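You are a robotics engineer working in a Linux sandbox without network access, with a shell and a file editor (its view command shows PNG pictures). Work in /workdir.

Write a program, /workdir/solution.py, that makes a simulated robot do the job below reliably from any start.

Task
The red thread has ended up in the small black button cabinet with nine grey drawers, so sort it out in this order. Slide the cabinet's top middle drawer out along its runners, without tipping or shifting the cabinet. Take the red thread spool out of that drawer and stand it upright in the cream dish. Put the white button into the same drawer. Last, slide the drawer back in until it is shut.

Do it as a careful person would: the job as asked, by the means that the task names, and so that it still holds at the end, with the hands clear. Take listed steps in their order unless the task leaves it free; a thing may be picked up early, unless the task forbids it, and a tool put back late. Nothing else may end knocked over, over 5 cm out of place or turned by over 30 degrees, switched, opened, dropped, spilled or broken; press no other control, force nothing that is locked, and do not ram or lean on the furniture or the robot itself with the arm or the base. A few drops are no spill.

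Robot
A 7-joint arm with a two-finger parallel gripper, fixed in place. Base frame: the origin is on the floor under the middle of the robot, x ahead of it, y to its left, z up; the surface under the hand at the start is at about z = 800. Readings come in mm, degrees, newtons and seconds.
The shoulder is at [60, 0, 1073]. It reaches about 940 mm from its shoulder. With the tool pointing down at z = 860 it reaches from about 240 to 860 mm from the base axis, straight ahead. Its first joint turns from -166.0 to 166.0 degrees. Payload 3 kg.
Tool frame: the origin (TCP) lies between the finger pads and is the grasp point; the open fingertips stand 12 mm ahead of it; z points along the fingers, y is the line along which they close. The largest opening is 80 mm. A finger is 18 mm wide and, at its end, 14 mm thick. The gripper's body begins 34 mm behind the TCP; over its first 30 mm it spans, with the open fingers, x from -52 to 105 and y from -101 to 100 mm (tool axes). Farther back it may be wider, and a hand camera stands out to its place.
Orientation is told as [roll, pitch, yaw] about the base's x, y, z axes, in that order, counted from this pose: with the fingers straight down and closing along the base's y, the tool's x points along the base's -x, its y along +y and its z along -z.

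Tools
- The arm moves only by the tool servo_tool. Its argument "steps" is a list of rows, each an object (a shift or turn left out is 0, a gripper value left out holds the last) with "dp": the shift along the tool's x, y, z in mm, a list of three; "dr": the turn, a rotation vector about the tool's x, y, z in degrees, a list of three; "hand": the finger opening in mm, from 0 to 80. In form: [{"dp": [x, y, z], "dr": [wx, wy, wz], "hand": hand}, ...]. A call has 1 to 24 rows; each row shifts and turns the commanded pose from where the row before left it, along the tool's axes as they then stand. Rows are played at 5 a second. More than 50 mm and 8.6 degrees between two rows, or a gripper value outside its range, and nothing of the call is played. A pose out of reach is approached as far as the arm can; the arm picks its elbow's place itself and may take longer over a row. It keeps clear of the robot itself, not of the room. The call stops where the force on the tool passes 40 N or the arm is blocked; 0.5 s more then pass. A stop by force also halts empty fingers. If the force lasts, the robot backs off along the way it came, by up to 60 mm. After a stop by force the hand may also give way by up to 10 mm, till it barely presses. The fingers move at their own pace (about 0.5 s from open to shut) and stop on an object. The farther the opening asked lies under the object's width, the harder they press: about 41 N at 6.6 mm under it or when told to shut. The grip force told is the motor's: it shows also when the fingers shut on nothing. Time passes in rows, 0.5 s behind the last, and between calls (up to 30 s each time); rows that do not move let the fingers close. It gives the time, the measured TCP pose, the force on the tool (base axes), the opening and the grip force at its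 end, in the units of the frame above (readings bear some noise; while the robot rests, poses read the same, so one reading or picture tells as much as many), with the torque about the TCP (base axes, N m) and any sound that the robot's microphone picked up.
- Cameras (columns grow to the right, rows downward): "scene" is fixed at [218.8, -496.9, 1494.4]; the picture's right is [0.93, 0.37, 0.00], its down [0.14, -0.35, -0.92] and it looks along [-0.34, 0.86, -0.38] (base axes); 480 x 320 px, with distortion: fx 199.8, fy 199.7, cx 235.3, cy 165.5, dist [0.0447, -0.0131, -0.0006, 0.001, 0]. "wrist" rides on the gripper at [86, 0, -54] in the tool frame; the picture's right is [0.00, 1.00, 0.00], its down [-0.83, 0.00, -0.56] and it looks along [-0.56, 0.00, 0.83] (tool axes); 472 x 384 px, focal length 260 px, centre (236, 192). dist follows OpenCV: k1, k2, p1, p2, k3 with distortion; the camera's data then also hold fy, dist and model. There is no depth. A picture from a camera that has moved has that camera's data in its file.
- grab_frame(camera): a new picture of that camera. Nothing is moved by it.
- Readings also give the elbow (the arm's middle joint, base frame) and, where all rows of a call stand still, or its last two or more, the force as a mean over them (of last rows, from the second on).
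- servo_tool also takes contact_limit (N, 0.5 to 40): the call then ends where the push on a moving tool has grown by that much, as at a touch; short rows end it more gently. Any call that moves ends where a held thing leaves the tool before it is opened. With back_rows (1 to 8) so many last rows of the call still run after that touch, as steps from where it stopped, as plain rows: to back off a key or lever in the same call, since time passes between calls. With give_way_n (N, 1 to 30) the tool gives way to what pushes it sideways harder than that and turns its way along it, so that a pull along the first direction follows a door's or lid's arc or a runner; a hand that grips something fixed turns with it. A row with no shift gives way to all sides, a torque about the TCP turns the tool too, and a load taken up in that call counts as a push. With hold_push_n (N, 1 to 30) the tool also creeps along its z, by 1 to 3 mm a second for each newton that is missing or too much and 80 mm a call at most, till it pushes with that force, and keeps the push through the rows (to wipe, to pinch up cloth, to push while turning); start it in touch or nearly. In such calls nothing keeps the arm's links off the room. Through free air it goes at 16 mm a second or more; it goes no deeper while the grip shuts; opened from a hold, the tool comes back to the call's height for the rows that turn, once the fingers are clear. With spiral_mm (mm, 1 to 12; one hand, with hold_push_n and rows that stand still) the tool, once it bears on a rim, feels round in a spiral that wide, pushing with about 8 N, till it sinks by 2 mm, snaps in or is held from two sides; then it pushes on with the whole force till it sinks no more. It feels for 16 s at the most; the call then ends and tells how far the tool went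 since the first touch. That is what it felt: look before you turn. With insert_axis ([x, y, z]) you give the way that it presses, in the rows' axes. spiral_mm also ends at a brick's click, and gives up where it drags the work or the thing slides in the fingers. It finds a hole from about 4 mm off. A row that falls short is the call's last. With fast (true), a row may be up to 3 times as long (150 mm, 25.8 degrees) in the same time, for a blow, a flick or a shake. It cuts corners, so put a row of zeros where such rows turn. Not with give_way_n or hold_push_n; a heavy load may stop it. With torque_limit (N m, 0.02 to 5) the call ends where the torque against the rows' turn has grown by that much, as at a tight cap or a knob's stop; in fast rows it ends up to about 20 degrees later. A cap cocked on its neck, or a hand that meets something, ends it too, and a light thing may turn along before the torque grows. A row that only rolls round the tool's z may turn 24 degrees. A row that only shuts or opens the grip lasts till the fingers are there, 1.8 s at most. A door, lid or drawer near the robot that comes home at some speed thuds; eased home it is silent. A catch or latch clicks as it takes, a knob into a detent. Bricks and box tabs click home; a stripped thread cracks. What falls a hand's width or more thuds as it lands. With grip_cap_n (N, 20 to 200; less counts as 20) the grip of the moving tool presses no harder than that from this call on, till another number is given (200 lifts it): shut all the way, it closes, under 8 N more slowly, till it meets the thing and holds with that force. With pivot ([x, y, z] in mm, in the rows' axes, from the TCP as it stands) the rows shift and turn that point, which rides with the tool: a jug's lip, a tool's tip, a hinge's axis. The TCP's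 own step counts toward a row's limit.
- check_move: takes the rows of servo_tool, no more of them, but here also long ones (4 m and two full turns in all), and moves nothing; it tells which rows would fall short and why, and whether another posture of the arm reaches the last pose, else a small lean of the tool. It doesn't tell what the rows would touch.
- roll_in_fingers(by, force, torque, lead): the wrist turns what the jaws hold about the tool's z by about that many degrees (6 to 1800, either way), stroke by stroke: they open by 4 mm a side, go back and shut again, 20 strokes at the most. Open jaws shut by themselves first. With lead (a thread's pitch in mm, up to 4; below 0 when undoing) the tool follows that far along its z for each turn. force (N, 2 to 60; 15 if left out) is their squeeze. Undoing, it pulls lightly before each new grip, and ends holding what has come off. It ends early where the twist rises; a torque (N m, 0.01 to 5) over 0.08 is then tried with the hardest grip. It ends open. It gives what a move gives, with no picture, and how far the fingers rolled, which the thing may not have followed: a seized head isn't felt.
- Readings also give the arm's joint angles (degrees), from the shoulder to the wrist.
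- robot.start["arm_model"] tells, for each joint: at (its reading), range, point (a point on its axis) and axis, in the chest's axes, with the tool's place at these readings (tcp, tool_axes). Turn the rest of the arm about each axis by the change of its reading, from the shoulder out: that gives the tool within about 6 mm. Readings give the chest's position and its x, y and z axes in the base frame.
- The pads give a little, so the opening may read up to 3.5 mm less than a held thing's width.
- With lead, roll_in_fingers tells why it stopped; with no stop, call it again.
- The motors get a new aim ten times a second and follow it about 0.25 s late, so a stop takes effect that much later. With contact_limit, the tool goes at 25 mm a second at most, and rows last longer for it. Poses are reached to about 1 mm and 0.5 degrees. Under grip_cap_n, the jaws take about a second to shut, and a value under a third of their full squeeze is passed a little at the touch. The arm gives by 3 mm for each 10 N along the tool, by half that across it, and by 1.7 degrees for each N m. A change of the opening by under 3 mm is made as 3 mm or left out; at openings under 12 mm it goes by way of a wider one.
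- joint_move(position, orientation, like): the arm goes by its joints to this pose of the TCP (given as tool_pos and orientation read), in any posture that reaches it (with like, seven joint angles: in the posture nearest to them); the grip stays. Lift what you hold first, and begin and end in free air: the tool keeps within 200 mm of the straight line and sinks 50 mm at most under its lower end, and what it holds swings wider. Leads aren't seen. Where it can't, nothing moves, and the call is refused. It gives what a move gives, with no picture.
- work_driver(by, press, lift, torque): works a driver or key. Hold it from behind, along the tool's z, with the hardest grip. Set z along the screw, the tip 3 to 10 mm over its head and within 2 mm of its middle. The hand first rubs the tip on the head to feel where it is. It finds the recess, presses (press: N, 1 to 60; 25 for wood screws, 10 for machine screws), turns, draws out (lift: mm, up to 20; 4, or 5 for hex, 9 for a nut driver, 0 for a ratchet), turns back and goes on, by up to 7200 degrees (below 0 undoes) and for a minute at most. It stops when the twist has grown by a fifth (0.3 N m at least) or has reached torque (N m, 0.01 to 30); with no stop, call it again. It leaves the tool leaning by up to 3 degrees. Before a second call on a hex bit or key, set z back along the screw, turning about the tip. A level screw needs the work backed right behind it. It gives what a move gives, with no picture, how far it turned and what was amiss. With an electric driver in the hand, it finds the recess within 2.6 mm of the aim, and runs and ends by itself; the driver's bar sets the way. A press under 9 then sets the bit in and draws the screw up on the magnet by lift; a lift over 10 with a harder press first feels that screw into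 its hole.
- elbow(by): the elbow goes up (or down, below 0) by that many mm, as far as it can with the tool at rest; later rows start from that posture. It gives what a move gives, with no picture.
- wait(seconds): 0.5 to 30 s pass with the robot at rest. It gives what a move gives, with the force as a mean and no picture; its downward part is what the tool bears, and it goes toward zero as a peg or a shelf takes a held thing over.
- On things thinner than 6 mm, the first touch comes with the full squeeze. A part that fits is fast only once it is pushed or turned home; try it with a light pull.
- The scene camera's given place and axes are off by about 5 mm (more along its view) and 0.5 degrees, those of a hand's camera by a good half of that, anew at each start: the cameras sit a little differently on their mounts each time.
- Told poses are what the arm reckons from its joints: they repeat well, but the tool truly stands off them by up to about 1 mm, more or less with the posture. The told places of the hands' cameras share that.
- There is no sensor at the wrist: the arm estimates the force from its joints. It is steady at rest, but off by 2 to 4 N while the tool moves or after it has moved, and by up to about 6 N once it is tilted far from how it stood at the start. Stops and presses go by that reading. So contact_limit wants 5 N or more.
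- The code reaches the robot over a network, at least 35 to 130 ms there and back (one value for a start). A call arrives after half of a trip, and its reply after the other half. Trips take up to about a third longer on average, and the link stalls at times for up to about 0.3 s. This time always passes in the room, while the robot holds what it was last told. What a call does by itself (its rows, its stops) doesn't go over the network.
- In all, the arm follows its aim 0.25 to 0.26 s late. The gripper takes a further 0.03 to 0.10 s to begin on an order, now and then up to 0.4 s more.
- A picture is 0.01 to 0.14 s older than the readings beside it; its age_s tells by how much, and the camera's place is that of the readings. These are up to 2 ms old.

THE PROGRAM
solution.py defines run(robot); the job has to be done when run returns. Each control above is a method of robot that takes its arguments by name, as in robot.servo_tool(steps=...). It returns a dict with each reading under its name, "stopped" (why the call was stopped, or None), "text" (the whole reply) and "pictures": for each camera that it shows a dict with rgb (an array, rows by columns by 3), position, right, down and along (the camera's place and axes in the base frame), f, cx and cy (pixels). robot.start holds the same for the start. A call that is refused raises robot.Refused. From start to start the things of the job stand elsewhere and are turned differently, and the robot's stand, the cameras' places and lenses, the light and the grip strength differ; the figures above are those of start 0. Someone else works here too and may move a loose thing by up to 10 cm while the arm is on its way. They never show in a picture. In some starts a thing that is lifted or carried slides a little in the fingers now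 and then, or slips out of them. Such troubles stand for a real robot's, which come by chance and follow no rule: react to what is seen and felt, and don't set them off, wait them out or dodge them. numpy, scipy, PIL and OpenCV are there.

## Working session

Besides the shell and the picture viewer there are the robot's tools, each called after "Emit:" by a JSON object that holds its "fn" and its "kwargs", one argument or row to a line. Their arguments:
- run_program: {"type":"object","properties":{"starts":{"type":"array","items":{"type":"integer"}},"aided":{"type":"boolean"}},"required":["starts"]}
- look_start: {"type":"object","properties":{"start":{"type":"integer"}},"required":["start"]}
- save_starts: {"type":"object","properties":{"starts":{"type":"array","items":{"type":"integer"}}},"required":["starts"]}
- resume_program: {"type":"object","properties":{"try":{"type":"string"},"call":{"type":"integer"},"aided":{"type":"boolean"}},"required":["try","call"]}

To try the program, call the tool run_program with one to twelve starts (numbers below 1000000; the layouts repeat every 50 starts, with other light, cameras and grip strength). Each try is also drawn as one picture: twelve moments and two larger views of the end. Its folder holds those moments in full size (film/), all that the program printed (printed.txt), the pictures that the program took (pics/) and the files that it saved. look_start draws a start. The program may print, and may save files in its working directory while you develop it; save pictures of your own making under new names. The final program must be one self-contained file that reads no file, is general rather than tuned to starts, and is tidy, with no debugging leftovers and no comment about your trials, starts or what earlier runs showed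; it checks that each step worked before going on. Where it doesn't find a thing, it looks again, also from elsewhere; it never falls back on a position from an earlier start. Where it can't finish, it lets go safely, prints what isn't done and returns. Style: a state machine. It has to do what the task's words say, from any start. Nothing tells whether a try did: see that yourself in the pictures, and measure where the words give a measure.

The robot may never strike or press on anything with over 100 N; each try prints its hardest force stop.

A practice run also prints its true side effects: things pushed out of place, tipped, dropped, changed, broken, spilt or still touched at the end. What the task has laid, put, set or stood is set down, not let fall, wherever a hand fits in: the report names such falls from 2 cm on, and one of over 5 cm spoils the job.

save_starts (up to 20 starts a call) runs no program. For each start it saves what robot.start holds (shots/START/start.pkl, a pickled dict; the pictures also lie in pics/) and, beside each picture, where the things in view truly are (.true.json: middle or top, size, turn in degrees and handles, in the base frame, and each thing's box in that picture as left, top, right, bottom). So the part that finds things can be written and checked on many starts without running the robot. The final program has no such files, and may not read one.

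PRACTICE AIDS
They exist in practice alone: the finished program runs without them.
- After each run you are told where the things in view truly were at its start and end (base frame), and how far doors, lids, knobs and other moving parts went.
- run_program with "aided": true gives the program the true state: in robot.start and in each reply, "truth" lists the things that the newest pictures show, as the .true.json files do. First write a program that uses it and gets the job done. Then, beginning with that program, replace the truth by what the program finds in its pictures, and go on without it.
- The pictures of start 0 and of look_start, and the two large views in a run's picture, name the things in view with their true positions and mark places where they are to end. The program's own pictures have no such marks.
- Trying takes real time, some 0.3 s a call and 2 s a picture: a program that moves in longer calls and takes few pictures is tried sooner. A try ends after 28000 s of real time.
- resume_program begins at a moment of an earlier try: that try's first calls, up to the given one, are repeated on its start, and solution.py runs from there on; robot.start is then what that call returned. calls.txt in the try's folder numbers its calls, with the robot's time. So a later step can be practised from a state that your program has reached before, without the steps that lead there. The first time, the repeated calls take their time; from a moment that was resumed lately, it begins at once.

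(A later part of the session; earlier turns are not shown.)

```bash
cd /workdir && cat dev/src/hooks.py dev/sub.py dev/sum.py dev/pics.py dev/rec.py; cat dev/t13.py; python3 dev/list.py | head -60
```

```text
# ======== development hooks ========
import pickle as _pk, builtins as _bi, time as _tm
def dbg(*a):
    with open('log.txt','a') as f: _bi.print(*[np.round(x,1).tolist() if isinstance(x,np.ndarray) else (round(x,2) if isinstance(x,float) else x) for x in a],file=f)
def _truth(T):
    o=[]
    for t in T or []:
        n=t['name']
        if n=='button cabinet' and 'centre' in t: o.append(f"cab{t['centre']}y{t['yaw']}t{t['tilt']}")
        elif 'top centre' in n and 'now' in t: o.append(f"d={t['now']}")
        elif n=='thread spool' and 'centre' in t: o.append(f"spool{t['centre']}t{t['tilt']}")
        elif 'dish' in n and 'centre' in t: o.append(f"dish{t['centre']}")
        elif 'button' in n and 'centre' in t and 'cabinet' not in n: o.append(f"{n}{t['centre']}")
    return ' '.join(o).replace('.0,',',').replace('.0]',']')
class _Spy:
    def __init__(s,robot):
        s.r=robot; s.start=robot.start; s.Refused=robot.Refused; s.last=robot.start; s.rec=[]; s.n=0; s.state='start'
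        s.keep('start',{},robot.start)
    def keep(s,name,kw,rep):
        if 'tool_pos' in rep: s.last=rep
        d={k:s.last.get(k) for k in ('t','tool_pos','orientation','contact_force','torque','opening','joint angles','elbow')}
        d.update(call=s.n,name=name,kw=kw,stopped=rep.get('stopped'),truth=rep.get('truth'),text=rep.get('text'),state=s.state)
        pics=rep.get('pictures') or {}
        if 'wrist' in pics: d['picture']=pics['wrist']
        if name=='start': d.update({k:rep.get(k) for k in ('arm_model','chest position','chest axes')})
        with open('rec.pkl','ab') as f: _pk.dump(d,f)
        if name not in('start','grab_frame'):
            txt=rep.get('text') or ''
            snd=[l[:80] for l in txt.split('\n') if 'sound' in l or 'heard' in l or 'out of reach' in l]
            dbg('  #%d'%s.n,name[:5],d['t'],d['tool_pos'],[round(a) for a in d['orientation']],'F',d['contact_force'],'op',d['opening'],'q',[round(a) for a in d['joint angles']],(d['stopped'] or '')[:90],*snd)
        elif name=='grab_frame':
            held=[]
            if 10<d['opening']<32:
                R=turn('xyz',d['orientation'])@FINGERS_DOWN
                for t in rep.get('truth') or []:
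                    if 'centre' in t and np.linalg.norm(np.array(t['centre'])-d['tool_pos'])<40: held+=['HELD',t['name'],(np.array(t['centre'])-d['tool_pos'])@R,t.get('tilt')]
            dbg('  #%d'%s.n,'picture',_truth(rep.get('truth')),*held)
    def __getattr__(s,name):
        def f(**kw):
            rep=getattr(s.r,name)(**kw); s.n+=1; s.keep(name,kw,rep); return rep
        return f
def _wrap(name):
    f=getattr(Job,name)
    def g(self,*a):
        self.arm.robot.state=name; t0=_tm.process_time()
        if name!='choose_step': dbg('STATE',name)
        try: r=f(self,*a)
        except Exception as e:
            dbg('TROUBLE',name,repr(e)); raise
        sc=self.scene
        if name in('survey',) and sc:
            L=lambda p: None if p is None else sc.cabinet.local(p)
            dbg('  SEEN cab',sc.cabinet.place,'d',float(sc.drawer),'dish',sc.dish,L(sc.dish),'button',sc.button,L(sc.button),'spool',*(sc.spool or [None]),'baskets',[np.round(b).tolist() for b in sc.baskets])
        if _tm.process_time()-t0>4: dbg('  cpu',name,_tm.process_time()-t0)
        return r
    g.__name__=name; setattr(Job,name,g)
for _n in 'find_cabinet survey choose_step pull_drawer spread_drawer take_spool stand_spool park_spool pick_spool make_room pick_button park_button put_button shut_drawer give_up'.split():
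    if hasattr(Job,_n): _wrap(_n)
_run=run
def run(robot):
    try: _run(_Spy(robot))
    except Exception:
        import traceback; dbg(traceback.format_exc()); print('CRASH',traceback.format_exc()[-600:])
def sub(path,*pairs):
    path='/workdir/dev/src/'+path
    s=open(path).read()
    for a,b in zip(pairs[::2],pairs[1::2]):
        assert s.count(a)==1,(a,s.count(a))
        s=s.replace(a,b)
    open(path,'w').write(s)
def cut(path,start,end,new):
    path='/workdir/dev/src/'+path
    s=open(path).read(); assert s.count(start)==1,start
    a=s.index(start); b=s.index(end,a+1) if end else len(s)
    open(path,'w').write(s[:a]+new+s[b:])
import sys,glob,re
for d in sorted(glob.glob(f'/workdir/runs/{sys.argv[1]}_*'),key=lambda x:int(x.split('start')[1])):
    out=[]
    for l in open(d+'/log.txt'):
        if l.startswith('STATE'): n=l.split()[1]; out.append('.' if n=='survey' else n.replace('_drawer','').replace('_spool','S').replace('_button','B').replace('find_cabinet','find'))
        elif l.startswith('TROUBLE'): out.append('<<'+l.split(None,2)[2].strip()[8:60]+'>>')
        elif l.startswith('  #') and 'picture' not in l:
            n=l.split()[0]; tail=l.rsplit('] ',1)[1].strip()
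            if tail and 'changed by as much' not in tail: out.append(f'[{n} {tail[:70]}]')
        elif 'Traceback' in l: out.append("CRASH")
        elif l.startswith('  cpu'): out.append('(cpu%.0f)'%float(l.split()[2]))
    print(d.split('/')[-1],' '.join(out))
exec(open('/workdir/dev/rec.py').read())
def calls(d): return {r['call']:r for r in load(d)}
def mount_of(R):
    es=[find_mount_error(rview(r)) for r in [r for r in R.values() if 'picture' in r and r['opening']>60][:5]]
    return np.median([e for e in es if e is not None],0)
def sheet(ims,cols,name='/workdir/dev/m.png'):
    while len(ims)%cols: ims.append(np.zeros_like(ims[0]))
    cv2.imwrite(name,np.vstack([np.hstack(ims[i:i+cols]) for i in range(0,len(ims),cols)]))
if __name__=='__main__':
    ims=[]; sc=float(os.environ.get('S',1.5))
    for a in sys.argv[1:]:
        if not a.isdigit(): R=calls(glob.glob(f'/workdir/runs/{a}')[0]); nm=a; continue
        ims.append(draw(rview(R[int(a)]),scale=sc,tag=f'{nm} #{a}'))
    sheet(ims,int(os.environ.get('C',2)))
import pickle,glob,sys,time,json,os
sys.path.insert(0,'/workdir/dev')
_src=''.join(open(f).read() for f in sorted(glob.glob('/workdir/dev/src/[a-g]_*.py')))
exec(_src)
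from mont import mont
def load(d):
    out=[]
    with open(d+'/rec.pkl','rb') as f:
        while True:
            try: out.append(pickle.load(f))
            except EOFError: break
    return out
def rot_of(o): return turn('xyz',o)@FINGERS_DOWN
def rview(d,m=np.zeros(3)): return View(d['picture'],np.array(d['tool_pos']),rot_of(d['orientation']),d['opening'],m)
def startview(s,m=np.zeros(3)):
    d=pickle.load(open(f'/workdir/shots/{s}/start.pkl','rb'))
    return View(d['pictures']['wrist'],np.array(d['tool_pos']),rot_of(d['orientation']),d['opening'],m)
def shotview(c,m=np.zeros(3)): return View(c,c['tool_pos'],c['R'],c['opening'],m)
def draw(v,edges=None,scale=2,col=(0,255,0),im=None,tag=None):
    if im is None: im=cv2.resize(v.rgb[...,::-1].astype(np.uint8),None,fx=scale,fy=scale,interpolation=cv2.INTER_CUBIC)
    if edges is not None:
        edges=np.asarray(edges,float)
        for p in v.project(edges[:,0] if edges.ndim==3 else edges.reshape(-1,3)):
            if np.abs(p).max()<3000: cv2.circle(im,tuple(((p+0.5)*scale*16-8).astype(int)),14,col,-1,cv2.LINE_AA,4)
    if tag: cv2.putText(im,str(tag),(4,14),0,0.5,(0,255,255),1)
    return im
def truecab(s):
    for c in ['scene','wrist']:
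        for t in json.load(open(f'/workdir/shots/{s%50}/pics/000_{c}.true.json'))['things']:
            if 'top centre' in t['name']:
                if 'handles' in t: return Cabinet(t['handles'][0][0],t['handles'][0][1]+22,800,0)
                r=Cabinet(t['top'][0],t['top'][1]-57,800,0)
    return r
def runviews(d):
    s=int(d.split('start')[1]); R=[r for r in load(d) if 'picture' in r]
    es=[find_mount_error(rview(r)) for r in R[:4]]; m=np.median([e for e in es if e is not None],0)
    return s,R,[rview(r,m) for r in R]
exec(open('/workdir/dev/rec.py').read()); exec(open('/workdir/dev/truth50.py').read())
class FakeArm: pass
def fake(s):
    st=pickle.load(open(f'/workdir/shots/{s}/start.pkl','rb'))
    a=FakeArm(); a.linkage=Linkage(st); cab=truecab(s)
    a.pose=Pose(cab.world((0,-185,350)),aim(90,-8))
    az=bearing(a.pose.point-a.linkage.points[0]); q=vec(az,-25,0,120,0,90,az-90)
    for p in between(a.linkage.frames(q)[2],a.pose,20,5): q=a.linkage.step(q,p)
    a.joints=q
    d,b=L[s]
    sc=Scene(cab,110,vec(d[0],d[1],806.5),None if b is None else vec(*b),None,None,[((185,-185,0),(600,100,135))])
    return a,sc


def endq(a,way):
    q=a.joints
    for s,e in zip([a.pose]+way,way):
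        for p in between(s,e,20,5): q=a.linkage.step(q,p)
    return q
def desc(P,r):
    if not r: return 'NONE'
    pose,way=r; q=endq(P.arm,way+[pose])
    return f"h{(bearing(pose.tool[:,1]))%360-180:.0f} t{np.degrees(np.arcsin(pose.tool[2,0]))*-1+0.01:.0f} room {P.room(pose,True):.0f} arm {P.gap(*P.arm.linkage.forearm(q)):.0f} n{len(way)} q456 {q[3:6].round().astype(int)}"
if __name__=='__main__':
  for s in map(int,sys.argv[1:] or range(50)):
    a,sc=fake(s); cab=sc.cabinet; o=f'{s:2d} dish {cab.local(sc.dish)[:2].round()} '
    t0=time.time()
    pts=[sc.dish+21.5*EZ]+[sc.dish+21.5*EZ+10*turn('z',k)@EX for k in (-90,-135,-45,180,0)]
    for needs,(tilt,g) in [((12,7),(0,vec(0,0,11.5)))]+list(itertools.product([(12,),(7,),(3,)],[(15,None),(25,None),(35,None)])):
        R=aim(0,tilt); 
        if g is None: g=vec(0,0,3.5)-1.5*EZ@R
        P=Planner(a,sc,40,spool_outline(Spool(g,EZ@R))); r=P.landing(P.poses([Hold(tilt,g)],pts),needs)
        if r: break
    o+=desc(P,r)+f' {time.time()-t0:.1f}s'
    if sc.button is not None:
        o+=f' | b {cab.local(sc.button)[:2].round()}'
        for d in (110,0):
            t0=time.time()
            s2=replace(sc,button=None,drawer=d,spool=Spool(sc.dish+21.5*EZ,EZ) if d else None)
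            for op,offs in ((34,(0,)),(60,(-13,13)),(80,(-24,24))):
                P=Planner(a,s2,op); r=P.landing(P.poses([Hold(t,vec(6.5*np.sign(t),y,10.3)) for t in (0,15,20,24,28,31,-15,-30) for y in offs],[sc.button]),(12,7) if d else NEEDS)
                if r or d: break
            if r: break
        o+=f' d{d} op{op}: '+desc(P,r)+f' {time.time()-t0:.1f}s'
    print(o,flush=True)
 0 tool [265.4, 403.4, 1328.2] | D h[[280, 623, 1003]] ax[0, -1] | dish [298, 512, 806] | b [261, 392, 802] [22, 21, 4]
 1 tool [69.4, 539.4, 1318.3] | D h[[330, 623, 1003]] ax[0, -1] | dish [382, 525, 806] | b [264, 604, 802] [22, 21, 4]
 2 tool [459.2, 234, 1314.5] | D h[[280, 623, 1003]] ax[0, -1] | dish [315, 533, 806]
 3 tool [133.1, 539.2, 1314.9] | D h[[280, 623, 1003]] ax[0, -1] | dish [276, 419, 806] | b [184, 482, 802] [22, 21, 4]
 4 tool [-150.1, 461.2, 1222.3] | D h[[230, 573, 1003]] ax[0, -1] | dish [307, 475, 806] | b [130, 325, 802] [22, 21, 4]
 5 tool [421.9, 264, 1290.3] | D h[[230, 673, 1003]] ax[0, -1] | dish [287, 609, 806]
 6 tool [103.2, 479.1, 1322.7] | D h[[280, 623, 1003]] ax[0, -1] | dish [320, 510, 806] | b [160, 549, 802] [22, 21, 4]
 7 tool [485.9, 253.5, 1265.3] | D h[[280, 623, 1003]] ax[0, -1] | dish [369, 550, 806]
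 8 tool [242.9, 450.4, 1315.9] | D h[[330, 623, 1003]] ax[0, -1] | dish [325, 549, 806] | b [267, 396, 802] [22, 21, 4]
 9 tool [-128.4, 468, 1221.8] | D h[[280, 623, 1003]] ax[0, -1] | dish [284, 535, 806] | b [196, 478, 802] [22, 21, 4]
10 tool [-180.7, 520, 1222.5] | D h[[230, 623, 1003]] ax[0, -1] | dish [322, 475, 806] | b [199, 488, 802] [22, 21, 4]
11 tool [-15.8, 457.5, 1270.9] | D h[[280, 573, 1003]] ax[0, -1] | dish [200, 472, 806] | b [159, 562, 802] [22, 21, 4]
12 tool [217.2, 380.6, 1280.7] | D h[[330, 673, 1003]] ax[0, -1] | dish [438, 463, 806] | b [279, 499, 802] [22, 21, 4]
13 tool [468.3, 267.3, 1285.9] | D h[[280, 673, 1003]] ax[0, -1] | dish [188, 613, 806] | b [233, 441, 802] [22, 21, 4]
14 tool [462.2, 207.7, 1310.4] | D h[[230, 623, 1003]] ax[0, -1] | dish [310, 483, 806]
15 tool [295.8, 281.4, 1291.8] | D h[[230, 573, 1003]] ax[0, -1] | dish [239, 434, 806] | b [302, 339, 802] [22, 21, 4]
16 tool [-55.8, 382.8, 1268.9] | D h[[280, 623, 1003]] ax[0, -1] | dish [350, 538, 806] | b [301, 381, 802] [22, 21, 4]
17 tool [216, 472.7, 1338.1] | {'name': 'top centre drawer of the button cabinet', 'top': [230, 752, 965], 'size': [104, 80], 'yaw': -90.0} | dish [215, 600, 806]
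18 tool [417.8, 246.6, 1245.9] | D h[[230, 623, 1003]] ax[0, -1] | dish [206, 526, 806]
19 tool [-123, 471.5, 1222.3] | D h[[330, 673, 1003]] ax[0, -1] | dish [307, 554, 806] | b [368, 461, 802] [22, 21, 4]
20 tool [270.3, 310.1, 1314.4] | {'name': 'top centre drawer of the button cabinet', 'top': [330, 752, 965], 'size': [104, 80], 'yaw': -90.0} | dish [392, 548, 806] | b [342, 641, 802] [22, 21, 4]
21 tool [438.1, 258.3, 1347.7] | D h[[330, 623, 1003]] ax[0, -1] | dish [401, 442, 806]
22 tool [245.9, 364.9, 1332.5] | D h[[330, 623, 1003]] ax[0, -1] | dish [377, 470, 806] | b [318, 615, 802] [22, 21, 4]
23 tool [237, 474.6, 1264.5] | D h[[280, 573, 1003]] ax[0, -1] | dish [375, 422, 806] | b [256, 339, 802] [22, 21, 4] | {'name': 'button cabinet', 'centre': [280, 675, 920], 'size': [160, 300, 240], 'yaw': -90, 'tilt': 0, 'foot_top_z': [800, 1040], 'box': [289, 0, 472, 240]}
24 tool [315.3, 419.4, 1259.1] | D h[[230, 623, 1003]] ax[0, -1] | dish [322, 547, 806]
25 tool [105.6, 473.6, 1336.5] | D h[[330, 573, 1003]] ax[0, -1] | dish [294, 454, 806] | b [238, 356, 802] [22, 21, 4]
26 tool [240.3, 478.5, 1262.2] | D h[[330, 673, 1003]] ax[0, -1] | {'name': 'thread spool', 'centre': [330, 745, 988], 'size': [28, 28, 43], 'yaw': -90, 'tilt': 0, 'foot_top_z': [967, 1010], 'box': [415, 148, 424, 168]} | dish [431, 564, 806] | b [397, 450, 802] [22, 21, 4]
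27 tool [-87.3, 552.9, 1295.1] | D h[[230, 673, 1003]] ax[0, -1] | dish [227, 467, 806] | b [187, 667, 802] [22, 21, 4]
28 tool [-113.1, 471.8, 1222.2] | D h[[230, 673, 1003]] ax[0, -1] | dish [203, 526, 806] | b [234, 642, 802] [22, 21, 4]
29 tool [18.3, 397.3, 1283.7] | D h[[280, 623, 1003]] ax[0, -1] | dish [278, 534, 806] | b [379, 456, 802] [22, 21, 4]
30 tool [334.6, 437.5, 1329.4] | D h[[230, 623, 1003]] ax[0, -1] | dish [237, 434, 806]
31 tool [241.4, 285.5, 1283.8] | D h[[230, 623, 1003]] ax[0, -1] | dish [213, 427, 806] | b [274, 564, 802] [22, 21, 4]
32 tool [-79.1, 478.3, 1222.5] | D h[[330, 573, 1003]] ax[0, -1] | dish [360, 453, 806] | b [282, 470, 802] [22, 21, 4]
33 tool [153.6, 420.9, 1275.3] | D h[[230, 673, 1003]] ax[0, -1] | {'name': 'thread spool', 'centre': [230, 745, 988], 'size': [28, 28, 43], 'yaw': -90, 'tilt': 0, 'foot_top_z': [967, 1010], 'box': [450, 140, 461, 159]} | dish [302, 501, 806] | b [192, 553, 802] [22, 21, 4]
34 tool [203.3, 418.9, 1318.1] | D h[[230, 573, 1003]] ax[0, -1] | dish [263, 493, 806] | b [140, 463, 802] [22, 21, 4]
35 tool [50, 471.3, 1243.1] | D h[[230, 573, 1003]] ax[0, -1] | dish [271, 369, 806] | b [213, 500, 802] [22, 21, 4] | {'name': 'button cabinet', 'centre': [230, 675, 920], 'size': [160, 300, 240], 'yaw': -90, 'tilt': 0, 'foot_top_z': [800, 1040], 'box': [288, 92, 472, 307]}
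36 tool [34.5, 474.2, 1320.1] | D h[[280, 623, 1003]] ax[0, -1] | dish [274, 494, 806] | b [264, 588, 802] [22, 21, 4]
37 tool [415.2, 156.1, 1257.5] | D h[[330, 623, 1003]] ax[0, -1] | dish [407, 486, 806]
38 tool [121.6, 428.5, 1250.2] | D h[[280, 673, 1003]] ax[0, -1] | dish [341, 532, 806] | b [149, 512, 802] [22, 21, 4]
39 tool [189.2, 437.9, 1330.6] | D h[[280, 573, 1003]] ax[0, -1] | dish [330, 431, 806] | b [347, 540, 802] [22, 21, 4]
40 tool [136.4, 443.4, 1244.5] | D h[[230, 623, 1003]] ax[0, -1] | dish [281, 468, 806] | b [169, 384, 802] [22, 21, 4] | {'name': 'button cabinet', 'centre': [230, 725, 920], 'size': [160, 300, 240], 'yaw': -90, 'tilt': 0, 'foot_top_z': [800, 1040], 'box': [324, 33, 472, 270]}
41 tool [48.6, 514.4, 1244.1] | D h[[280, 673, 1003]] ax[0, -1] | dish [247, 532, 806] | b [311, 634, 802] [22, 21, 4]
42 tool [391.7, 184, 1272.3] | D h[[280, 623, 1003]] ax[0, -1] | dish [339, 464, 806] | b [341, 589, 802] [22, 21, 4]
43 tool [199, 360.6, 1303.2] | D h[[330, 573, 1003]] ax[0, -1] | dish [403, 497, 806] | b [441, 365, 802] [22, 21, 4]
44 tool [-55, 487.4, 1222.1] | D h[[330, 573, 1003]] ax[0, -1] | dish [405, 426, 806] | b [282, 548, 802] [22, 21, 4]
45 tool [349.9, 268.3, 1276.8] | D h[[330, 623, 1003]] ax[0, -1] | dish [250, 462, 806] | b [413, 586, 802] [22, 21, 4]
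46 tool [118.7, 419.8, 1280.4] | D h[[230, 573, 1003]] ax[0, -1] | dish [184, 367, 806] | b [211, 462, 802] [22, 21, 4]
47 tool [367.1, 235.3, 1323.7] | D h[[230, 623, 1003]] ax[0, -1] | dish [260, 468, 806]
48 tool [117.7, 380.4, 1277.3] | D h[[230, 673, 1003]] ax[0, -1] | dish [324, 524, 806] | b [109, 642, 802] [22, 21, 4]
49 tool [168.2, 404.3, 1296.7] | D h[[280, 673, 1003]] ax[0, -1] | dish [222, 516, 806] | b [256, 655, 802] [22, 21, 4]
```

Emit:
{"fn": "run_program", "kwargs": {
  "starts": [11,14,15,16,17,18,19,20],
  "aided": true
}}

```text
start 11: the program ran to its end; ended at 174 s after 117 calls; force stops 0; side effects: none; picture: runs/014_start11/film.png
truly, at the start (base frame, mm): top centre drawer of the button cabinet middle [280.0, 668.0, 987.0], slid to 0.0 (shut 0.0, open 115.0); button dish top [200.0, 472.0, 806.0], turned -106.0 degrees; button middle [159.0, 562.0, 802.0], turned 98.0 degrees; top left drawer of the button cabinet middle [181.0, 668.0, 987.0], slid to 0.0 (shut 0.0, open 115.0)
truly, at the end (base frame, mm): top centre drawer of the button cabinet middle [281.0, 669.0, 987.0], slid to 0.0 (shut 0.0, open 115.0); thread spool middle [202.0, 470.0, 828.0], turned -102.0 degrees; button dish top [200.0, 472.0, 806.0], turned -106.0 degrees; top right drawer of the button cabinet middle [380.0, 670.0, 987.0], slid to 0.0 (shut 0.0, open 115.0); top left drawer of the button cabinet middle [182.0, 668.0, 987.0], slid to 0.0 (shut 0.0, open 115.0); button middle [280.0, 699.0, 968.0], turned -90.0 degrees; middle centre drawer of the button cabinet middle [281.0, 669.0, 908.0], slid to 0.0 (shut 0.0, open 115.0); button dish middle [200.0, 472.0, 813.0], turned -106.0 degrees; button cabinet middle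 [281.0, 676.0, 920.0], turned -89.0 degrees; middle right drawer of the button cabinet middle [380.0, 670.0, 908.0], slid to 0.0 (shut 0.0, open 115.0); middle left drawer of the button cabinet middle [182.0, 668.0, 908.0], slid to 0.0 (shut 0.0, open 115.0); button middle [500.0, 370.0, 802.0], turned -90.0 degrees; bottom centre drawer of the button cabinet middle [281.0, 669.0, 830.0], slid to 0.0 (shut 0.0, open 115.0); bottom right drawer of the button cabinet middle [380.0, 670.0, 830.0], slid to 0.0 (shut 0.0, open 115.0); bottom left drawer of the button cabinet middle [182.0, 668.0, 830.0], slid to 0.0 (shut 0.0, open 115.0)
truly, parts that move: top centre drawer of the button cabinet slides from 0 (shut) to 115 (open) mm: 0 at the start, 0 to 110.3 on the way, 0 at the end; top left drawer of the button cabinet slides from 0 (shut) to 115 (open) mm: 0 at the start, 0 to 0 on the way, 0 at the end; top right drawer of the button cabinet slides from 0 (shut) to 115 (open) mm: 0 at the start, 0 to 0 on the way, 0 at the end; middle centre drawer of the button cabinet slides from 0 (shut) to 115 (open) mm: 0 at the start, 0 to 0 on the way, 0 at the end; middle right drawer of the button cabinet slides from 0 (shut) to 115 (open) mm: 0 at the start, 0 to 0 on the way, 0 at the end; middle left drawer of the button cabinet slides from 0 (shut) to 115 (open) mm: 0 at the start, 0 to 0 on the way, 0 at the end; bottom centre drawer of the button cabinet slides from 0 (shut) to 115 (open) mm: 0 at the start, 0 to 0 on the way, 0 at the end; bottom right drawer of the button cabinet slides from 0 (shut) to 115 (open) mm: 0 at the start, 0 to 0 on the way, 0 at the end
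Done: the spool stands in the dish, the white button is in the drawer, and the drawer is shut.

start 14: the program ran to its end; ended at 105 s after 86 calls; force stops 0; side effects: none; picture: runs/014_start14/film.png
truly, at the start (base frame, mm): top centre drawer of the button cabinet middle [230.0, 718.0, 987.0], slid to 0.0 (shut 0.0, open 115.0); button dish top [310.0, 483.0, 806.0], turned -95.0 degrees
truly, at the end (base frame, mm): top centre drawer of the button cabinet middle [232.0, 611.0, 987.0], slid to 110.0 (shut 0.0, open 115.0); button dish top [310.0, 483.0, 806.0], turned -95.0 degrees; middle left drawer of the button cabinet middle [133.0, 721.0, 908.0], slid to 0.0 (shut 0.0, open 115.0); bottom left drawer of the button cabinet middle [133.0, 721.0, 830.0], slid to 0.0 (shut 0.0, open 115.0); top left drawer of the button cabinet middle [133.0, 721.0, 987.0], slid to 0.0 (shut 0.0, open 115.0); middle centre drawer of the button cabinet middle [232.0, 721.0, 908.0], slid to 0.0 (shut 0.0, open 115.0); bottom centre drawer of the button cabinet middle [232.0, 721.0, 830.0], slid to 0.0 (shut 0.0, open 115.0); button cabinet middle [232.0, 728.0, 920.0], turned -90.0 degrees; button dish middle [310.0, 483.0, 813.0], turned -95.0 degrees; middle right drawer of the button cabinet middle [331.0, 721.0, 908.0], slid to 0.0 (shut 0.0, open 115.0); bottom right drawer of the button cabinet middle [331.0, 721.0, 830.0], slid to 0.0 (shut 0.0, open 115.0); top right drawer of the button cabinet middle [331.0, 721.0, 987.0], slid to 0.0 (shut 0.0, open 115.0); top left chest drawer middle [356.0, 522.0, 643.0], slid to 0.0 (shut 0.0, open 343.0)
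truly, parts that move: top centre drawer of the button cabinet slides from 0 (shut) to 115 (open) mm: 0 at the start, 0 to 110 on the way, 110 at the end; top right drawer of the button cabinet slides from 0 (shut) to 115 (open) mm: 0 at the start, 0 to 0 on the way, 0 at the end; top left drawer of the button cabinet slides from 0 (shut) to 115 (open) mm: 0 at the start, 0 to 0 on the way, 0 at the end; middle centre drawer of the button cabinet slides from 0 (shut) to 115 (open) mm: 0 at the start, 0 to 0 on the way, 0 at the end; middle right drawer of the button cabinet slides from 0 (shut) to 115 (open) mm: 0 at the start, 0 to 0 on the way, 0 at the end; middle left drawer of the button cabinet slides from 0 (shut) to 115 (open) mm: 0 at the start, 0 to 0 on the way, 0 at the end; bottom centre drawer of the button cabinet slides from 0 (shut) to 115 (open) mm: 0 at the start, 0 to 0 on the way, 0 at the end; bottom right drawer of the button cabinet slides from 0 (shut) to 115 (open) mm: 0 at the start, 0 to 0 on the way, 0 at the end
Not done, as the spool has moved.

start 15: the program ran to its end; ended at 104 s after 83 calls; force stops 0; side effects: none; picture: runs/014_start15/film.png
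truly, at the start (base frame, mm): top centre drawer of the button cabinet middle [230.0, 668.0, 987.0], slid to 0.0 (shut 0.0, open 115.0); button dish top [239.0, 434.0, 806.0], turned 169.0 degrees; button middle [302.0, 339.0, 802.0], turned 31.0 degrees
truly, at the end (base frame, mm): top centre drawer of the button cabinet middle [231.0, 561.0, 987.0], slid to 109.4 (shut 0.0, open 115.0); button dish top [239.0, 434.0, 806.0], turned 169.0 degrees; middle left drawer of the button cabinet middle [132.0, 671.0, 908.0], slid to 0.0 (shut 0.0, open 115.0); bottom left drawer of the button cabinet middle [132.0, 671.0, 830.0], slid to 0.0 (shut 0.0, open 115.0); button dish middle [239.0, 434.0, 813.0], turned 169.0 degrees; bottom centre drawer of the button cabinet middle [231.0, 671.0, 830.0], slid to 0.0 (shut 0.0, open 115.0); button cabinet middle [231.0, 677.0, 920.0], turned -90.0 degrees; middle right drawer of the button cabinet middle [330.0, 671.0, 908.0], slid to 0.0 (shut 0.0, open 115.0); bottom right drawer of the button cabinet middle [330.0, 671.0, 830.0], slid to 0.0 (shut 0.0, open 115.0); top right drawer of the button cabinet middle [330.0, 671.0, 987.0], slid to 0.0 (shut 0.0, open 115.0); top left chest drawer middle [356.0, 472.0, 643.0], slid to 0.0 (shut 0.0, open 343.0)
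truly, parts that move: top centre drawer of the button cabinet slides from 0 (shut) to 115 (open) mm: 0 at the start, 0 to 109.4 on the way, 109.4 at the end; top right drawer of the button cabinet slides from 0 (shut) to 115 (open) mm: 0 at the start, 0 to 0 on the way, 0 at the end; top left drawer of the button cabinet slides from 0 (shut) to 115 (open) mm: 0 at the start, 0 to 0 on the way, 0 at the end; middle centre drawer of the button cabinet slides from 0 (shut) to 115 (open) mm: 0 at the start, 0 to 0 on the way, 0 at the end; middle right drawer of the button cabinet slides from 0 (shut) to 115 (open) mm: 0 at the start, 0 to 0 on the way, 0 at the end; middle left drawer of the button cabinet slides from 0 (shut) to 115 (open) mm: 0 at the start, 0 to 0 on the way, 0 at the end; bottom centre drawer of the button cabinet slides from 0 (shut) to 115 (open) mm: 0 at the start, 0 to 0 on the way, 0 at the end; bottom right drawer of the button cabinet slides from 0 (shut) to 115 (open) mm: 0 at the start, 0 to 0 on the way, 0 at the end
Not done, as the spool has moved.

start 16: the program ran to its end; ended at 133 s after 95 calls; force stops 0; side effects: none; picture: runs/014_start16/film.png
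truly, at the start (base frame, mm): top centre drawer of the button cabinet middle [280.0, 718.0, 987.0], slid to 0.0 (shut 0.0, open 115.0); button dish top [350.0, 538.0, 806.0], turned -176.0 degrees; button middle [301.0, 381.0, 802.0], turned -86.0 degrees
truly, at the end (base frame, mm): top centre drawer of the button cabinet middle [280.0, 719.0, 987.0], slid to 0.0 (shut 0.0, open 115.0); thread spool middle [351.0, 535.0, 828.0], turned -99.0 degrees; button dish top [350.0, 538.0, 806.0], turned -176.0 degrees; top right drawer of the button cabinet middle [379.0, 719.0, 987.0], slid to 0.0 (shut 0.0, open 115.0); top left drawer of the button cabinet middle [182.0, 719.0, 987.0], slid to 0.0 (shut 0.0, open 115.0); button middle [280.0, 752.0, 968.0], turned -90.0 degrees; middle centre drawer of the button cabinet middle [280.0, 719.0, 908.0], slid to 0.0 (shut 0.0, open 115.0); button dish middle [350.0, 538.0, 813.0], turned -176.0 degrees; button cabinet middle [280.0, 726.0, 920.0], turned -90.0 degrees; middle right drawer of the button cabinet middle [379.0, 719.0, 908.0], slid to 0.0 (shut 0.0, open 115.0); middle left drawer of the button cabinet middle [182.0, 719.0, 908.0], slid to 0.0 (shut 0.0, open 115.0); button middle [500.0, 420.0, 802.0], turned -90.0 degrees; bottom centre drawer of the button cabinet middle [280.0, 719.0, 830.0], slid to 0.0 (shut 0.0, open 115.0); bottom right drawer of the button cabinet middle [379.0, 719.0, 830.0], slid to 0.0 (shut 0.0, open 115.0); bottom left drawer of the button cabinet middle [182.0, 719.0, 830.0], slid to 0.0 (shut 0.0, open 115.0)
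truly, parts that move: top centre drawer of the button cabinet slides from 0 (shut) to 115 (open) mm: 0 at the start, 0 to 108.6 on the way, 0 at the end; top right drawer of the button cabinet slides from 0 (shut) to 115 (open) mm: 0 at the start, 0 to 0 on the way, 0 at the end; top left drawer of the button cabinet slides from 0 (shut) to 115 (open) mm: 0 at the start, 0 to 0 on the way, 0 at the end; middle centre drawer of the button cabinet slides from 0 (shut) to 115 (open) mm: 0 at the start, 0 to 0 on the way, 0 at the end; middle right drawer of the button cabinet slides from 0 (shut) to 115 (open) mm: 0 at the start, 0 to 0 on the way, 0 at the end; middle left drawer of the button cabinet slides from 0 (shut) to 115 (open) mm: 0 at the start, 0 to 0 on the way, 0 at the end; bottom centre drawer of the button cabinet slides from 0 (shut) to 115 (open) mm: 0 at the start, 0 to 0 on the way, 0 at the end; bottom right drawer of the button cabinet slides from 0 (shut) to 115 (open) mm: 0 at the start, 0 to 0 on the way, 0 at the end
Done: the spool stands in the dish, the white button is in the drawer, and the drawer is shut.

start 17: the program ran to its end; ended at 130 s after 94 calls; force stops 0; side effects: none; picture: runs/014_start17/film.png
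truly, at the start (base frame, mm): top centre drawer of the button cabinet middle [230.0, 768.0, 987.0], slid to 0.0 (shut 0.0, open 115.0); button dish top [215.0, 600.0, 806.0], turned 95.0 degrees; top centre drawer of the button cabinet top [230.0, 752.0, 965.0], turned -90.0 degrees
truly, at the end (base frame, mm): top centre drawer of the button cabinet middle [231.0, 771.0, 987.0], slid to 0.0 (shut 0.0, open 115.0); thread spool middle [214.0, 601.0, 828.0], turned -103.0 degrees; button dish top [215.0, 600.0, 806.0], turned 95.0 degrees; top centre drawer of the button cabinet top [231.0, 755.0, 965.0], turned -90.0 degrees; top right drawer of the button cabinet middle [329.0, 771.0, 987.0], slid to 0.0 (shut 0.0, open 115.0); top left drawer of the button cabinet middle [132.0, 771.0, 987.0], slid to 0.0 (shut 0.0, open 115.0); button middle [231.0, 804.0, 968.0], turned -91.0 degrees; button dish middle [215.0, 600.0, 813.0], turned 95.0 degrees; middle centre drawer of the button cabinet middle [231.0, 771.0, 908.0], slid to 0.0 (shut 0.0, open 115.0); button cabinet middle [231.0, 778.0, 920.0], turned -90.0 degrees; middle right drawer of the button cabinet middle [329.0, 771.0, 908.0], slid to 0.0 (shut 0.0, open 115.0); middle left drawer of the button cabinet middle [132.0, 771.0, 908.0], slid to 0.0 (shut 0.0, open 115.0); bottom centre drawer of the button cabinet middle [231.0, 771.0, 830.0], slid to 0.0 (shut 0.0, open 115.0); button middle [450.0, 470.0, 802.0], turned -90.0 degrees; bottom right drawer of the button cabinet middle [329.0, 771.0, 830.0], slid to 0.0 (shut 0.0, open 115.0); bottom left drawer of the button cabinet middle [132.0, 771.0, 830.0], slid to 0.0 (shut 0.0, open 115.0)
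truly, parts that move: top centre drawer of the button cabinet slides from 0 (shut) to 115 (open) mm: 0 at the start, 0 to 110.7 on the way, 0 at the end; top left drawer of the button cabinet slides from 0 (shut) to 115 (open) mm: 0 at the start, 0 to 0 on the way, 0 at the end; top right drawer of the button cabinet slides from 0 (shut) to 115 (open) mm: 0 at the start, 0 to 0 on the way, 0 at the end; middle centre drawer of the button cabinet slides from 0 (shut) to 115 (open) mm: 0 at the start, 0 to 0 on the way, 0 at the end; middle left drawer of the button cabinet slides from 0 (shut) to 115 (open) mm: 0 at the start, 0 to 0 on the way, 0 at the end; middle right drawer of the button cabinet slides from 0 (shut) to 115 (open) mm: 0 at the start, 0 to 0 on the way, 0 at the end; bottom centre drawer of the button cabinet slides from 0 (shut) to 115 (open) mm: 0 at the start, 0 to 0 on the way, 0 at the end; bottom left drawer of the button cabinet slides from 0 (shut) to 115 (open) mm: 0 at the start, 0 to 0 on the way, 0 at the end
Done: the spool stands in the dish, the white button is in the drawer, and the drawer is shut.

start 18: the program ran to its end; ended at 134 s after 96 calls; force stops 0; side effects: none; picture: runs/014_start18/film.png
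truly, at the start (base frame, mm): top centre drawer of the button cabinet middle [230.0, 718.0, 987.0], slid to 0.0 (shut 0.0, open 115.0); button dish top [206.0, 526.0, 806.0], turned -12.0 degrees
truly, at the end (base frame, mm): top centre drawer of the button cabinet middle [228.0, 719.0, 987.0], slid to 0.0 (shut 0.0, open 115.0); thread spool middle [206.0, 525.0, 828.0], turned -88.0 degrees; button dish top [206.0, 526.0, 806.0], turned -12.0 degrees; top right drawer of the button cabinet middle [327.0, 717.0, 987.0], slid to 0.0 (shut 0.0, open 115.0); top left drawer of the button cabinet middle [130.0, 721.0, 987.0], slid to 0.0 (shut 0.0, open 115.0); button middle [229.0, 749.0, 968.0], turned -92.0 degrees; button dish middle [206.0, 526.0, 813.0], turned -12.0 degrees; middle centre drawer of the button cabinet middle [228.0, 719.0, 908.0], slid to 0.0 (shut 0.0, open 115.0); button cabinet middle [229.0, 725.0, 920.0], turned -91.0 degrees; middle right drawer of the button cabinet middle [327.0, 717.0, 908.0], slid to 0.0 (shut 0.0, open 115.0); middle left drawer of the button cabinet middle [130.0, 721.0, 908.0], slid to 0.0 (shut 0.0, open 115.0); bottom centre drawer of the button cabinet middle [228.0, 719.0, 830.0], slid to 0.0 (shut 0.0, open 115.0); button middle [450.0, 420.0, 802.0], turned -90.0 degrees; bottom right drawer of the button cabinet middle [327.0, 717.0, 830.0], slid to 0.0 (shut 0.0, open 115.0); bottom left drawer of the button cabinet middle [130.0, 721.0, 830.0], slid to 0.0 (shut 0.0, open 115.0)
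truly, parts that move: top centre drawer of the button cabinet slides from 0 (shut) to 115 (open) mm: 0 at the start, 0 to 107.3 on the way, 0 at the end; top left drawer of the button cabinet slides from 0 (shut) to 115 (open) mm: 0 at the start, 0 to 0 on the way, 0 at the end; top right drawer of the button cabinet slides from 0 (shut) to 115 (open) mm: 0 at the start, 0 to 0 on the way, 0 at the end; middle centre drawer of the button cabinet slides from 0 (shut) to 115 (open) mm: 0 at the start, 0 to 0 on the way, 0 at the end; middle left drawer of the button cabinet slides from 0 (shut) to 115 (open) mm: 0 at the start, 0 to 0 on the way, 0 at the end; middle right drawer of the button cabinet slides from 0 (shut) to 115 (open) mm: 0 at the start, 0 to 0 on the way, 0 at the end; bottom centre drawer of the button cabinet slides from 0 (shut) to 115 (open) mm: 0 at the start, 0 to 0 on the way, 0 at the end; bottom left drawer of the button cabinet slides from 0 (shut) to 115 (open) mm: 0 at the start, 0 to 0 on the way, 0 at the end
Done: the spool stands in the dish, the white button is in the drawer, and the drawer is shut.

start 19: the program ran to its end; ended at 121 s after 90 calls; force stops 0; side effects: none; picture: runs/014_start19/film.png
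truly, at the start (base frame, mm): top centre drawer of the button cabinet middle [330.0, 768.0, 987.0], slid to 0.0 (shut 0.0, open 115.0); button dish top [307.0, 554.0, 806.0], turned 169.0 degrees; button middle [368.0, 461.0, 802.0], turned -148.0 degrees
truly, at the end (base frame, mm): top centre drawer of the button cabinet middle [327.0, 770.0, 987.0], slid to 0.1 (shut 0.0, open 115.0); thread spool middle [306.0, 553.0, 828.0], turned -114.0 degrees; button dish top [307.0, 554.0, 806.0], turned 169.0 degrees; top right drawer of the button cabinet middle [426.0, 768.0, 987.0], slid to 0.0 (shut 0.0, open 115.0); top left drawer of the button cabinet middle [229.0, 772.0, 987.0], slid to 0.0 (shut 0.0, open 115.0); button middle [328.0, 801.0, 968.0], turned -91.0 degrees; button dish middle [307.0, 554.0, 813.0], turned 169.0 degrees; middle centre drawer of the button cabinet middle [327.0, 770.0, 908.0], slid to 0.0 (shut 0.0, open 115.0); button cabinet middle [328.0, 776.0, 920.0], turned -91.0 degrees; middle right drawer of the button cabinet middle [426.0, 768.0, 908.0], slid to 0.0 (shut 0.0, open 115.0); middle left drawer of the button cabinet middle [229.0, 772.0, 908.0], slid to 0.0 (shut 0.0, open 115.0); bottom centre drawer of the button cabinet middle [327.0, 770.0, 830.0], slid to 0.0 (shut 0.0, open 115.0); button middle [550.0, 470.0, 802.0], turned -90.0 degrees; bottom right drawer of the button cabinet middle [426.0, 768.0, 830.0], slid to 0.0 (shut 0.0, open 115.0); bottom left drawer of the button cabinet middle [229.0, 772.0, 830.0], slid to 0.0 (shut 0.0, open 115.0)
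truly, parts that move: top centre drawer of the button cabinet slides from 0 (shut) to 115 (open) mm: 0 at the start, 0 to 110.5 on the way, 0.1 at the end; top left drawer of the button cabinet slides from 0 (shut) to 115 (open) mm: 0 at the start, 0 to 0 on the way, 0 at the end; top right drawer of the button cabinet slides from 0 (shut) to 115 (open) mm: 0 at the start, 0 to 0 on the way, 0 at the end; middle centre drawer of the button cabinet slides from 0 (shut) to 115 (open) mm: 0 at the start, 0 to 0 on the way, 0 at the end; middle left drawer of the button cabinet slides from 0 (shut) to 115 (open) mm: 0 at the start, 0 to 0 on the way, 0 at the end; middle right drawer of the button cabinet slides from 0 (shut) to 115 (open) mm: 0 at the start, 0 to 0 on the way, 0 at the end; bottom centre drawer of the button cabinet slides from 0 (shut) to 115 (open) mm: 0 at the start, 0 to 0 on the way, 0 at the end; bottom left drawer of the button cabinet slides from 0 (shut) to 115 (open) mm: 0 at the start, 0 to 0 on the way, 0 at the end
Done: the spool stands in the dish, the white button is in the drawer, and the drawer is shut.

start 20: the program ran to its end; ended at 154 s after 110 calls; force stops 0; side effects: none; picture: runs/014_start20/film.png
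truly, at the start (base frame, mm): top centre drawer of the button cabinet middle [330.0, 768.0, 987.0], slid to 0.0 (shut 0.0, open 115.0); button dish top [392.0, 548.0, 806.0], turned -162.0 degrees; button middle [342.0, 641.0, 802.0], turned 143.0 degrees; top centre drawer of the button cabinet top [330.0, 752.0, 965.0], turned -90.0 degrees
truly, at the end (base frame, mm): top centre drawer of the button cabinet middle [330.0, 774.0, 987.0], slid to 0.0 (shut 0.0, open 115.0); thread spool middle [392.0, 548.0, 828.0], turned -116.0 degrees; button dish top [392.0, 548.0, 806.0], turned -162.0 degrees; top centre drawer of the button cabinet top [330.0, 757.0, 965.0], turned -90.0 degrees; top right drawer of the button cabinet middle [429.0, 773.0, 987.0], slid to 0.0 (shut 0.0, open 115.0); top left drawer of the button cabinet middle [232.0, 774.0, 987.0], slid to 0.0 (shut 0.0, open 115.0); button middle [330.0, 806.0, 968.0], turned -91.0 degrees; button dish middle [392.0, 548.0, 813.0], turned -162.0 degrees; middle centre drawer of the button cabinet middle [330.0, 774.0, 908.0], slid to 0.0 (shut 0.0, open 115.0); button cabinet middle [330.0, 780.0, 920.0], turned -90.0 degrees; middle right drawer of the button cabinet middle [429.0, 773.0, 908.0], slid to 0.0 (shut 0.0, open 115.0); middle left drawer of the button cabinet middle [232.0, 774.0, 908.0], slid to 0.0 (shut 0.0, open 115.0); bottom centre drawer of the button cabinet middle [330.0, 774.0, 830.0], slid to 0.0 (shut 0.0, open 115.0); button middle [550.0, 470.0, 802.0], turned -90.0 degrees; bottom right drawer of the button cabinet middle [429.0, 773.0, 830.0], slid to 0.0 (shut 0.0, open 115.0); bottom left drawer of the button cabinet middle [232.0, 774.0, 830.0], slid to 0.0 (shut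 0.0, open 115.0)
truly, parts that move: top centre drawer of the button cabinet slides from 0 (shut) to 115 (open) mm: 0 at the start, 0 to 110.6 on the way, 0 at the end; top left drawer of the button cabinet slides from 0 (shut) to 115 (open) mm: 0 at the start, 0 to 0 on the way, 0 at the end; top right drawer of the button cabinet slides from 0 (shut) to 115 (open) mm: 0 at the start, 0 to 0 on the way, 0 at the end; middle centre drawer of the button cabinet slides from 0 (shut) to 115 (open) mm: 0 at the start, 0 to 0 on the way, 0 at the end; middle left drawer of the button cabinet slides from 0 (shut) to 115 (open) mm: 0 at the start, 0 to 0 on the way, 0 at the end; middle right drawer of the button cabinet slides from 0 (shut) to 115 (open) mm: 0 at the start, 0 to 0 on the way, 0 at the end; bottom centre drawer of the button cabinet slides from 0 (shut) to 115 (open) mm: 0 at the start, 0 to 0 on the way, 0 at the end; bottom left drawer of the button cabinet slides from 0 (shut) to 115 (open) mm: 0 at the start, 0 to 0 on the way, 0 at the end
Done: the spool stands in the dish, the white button is in the drawer, and the drawer is shut.
```

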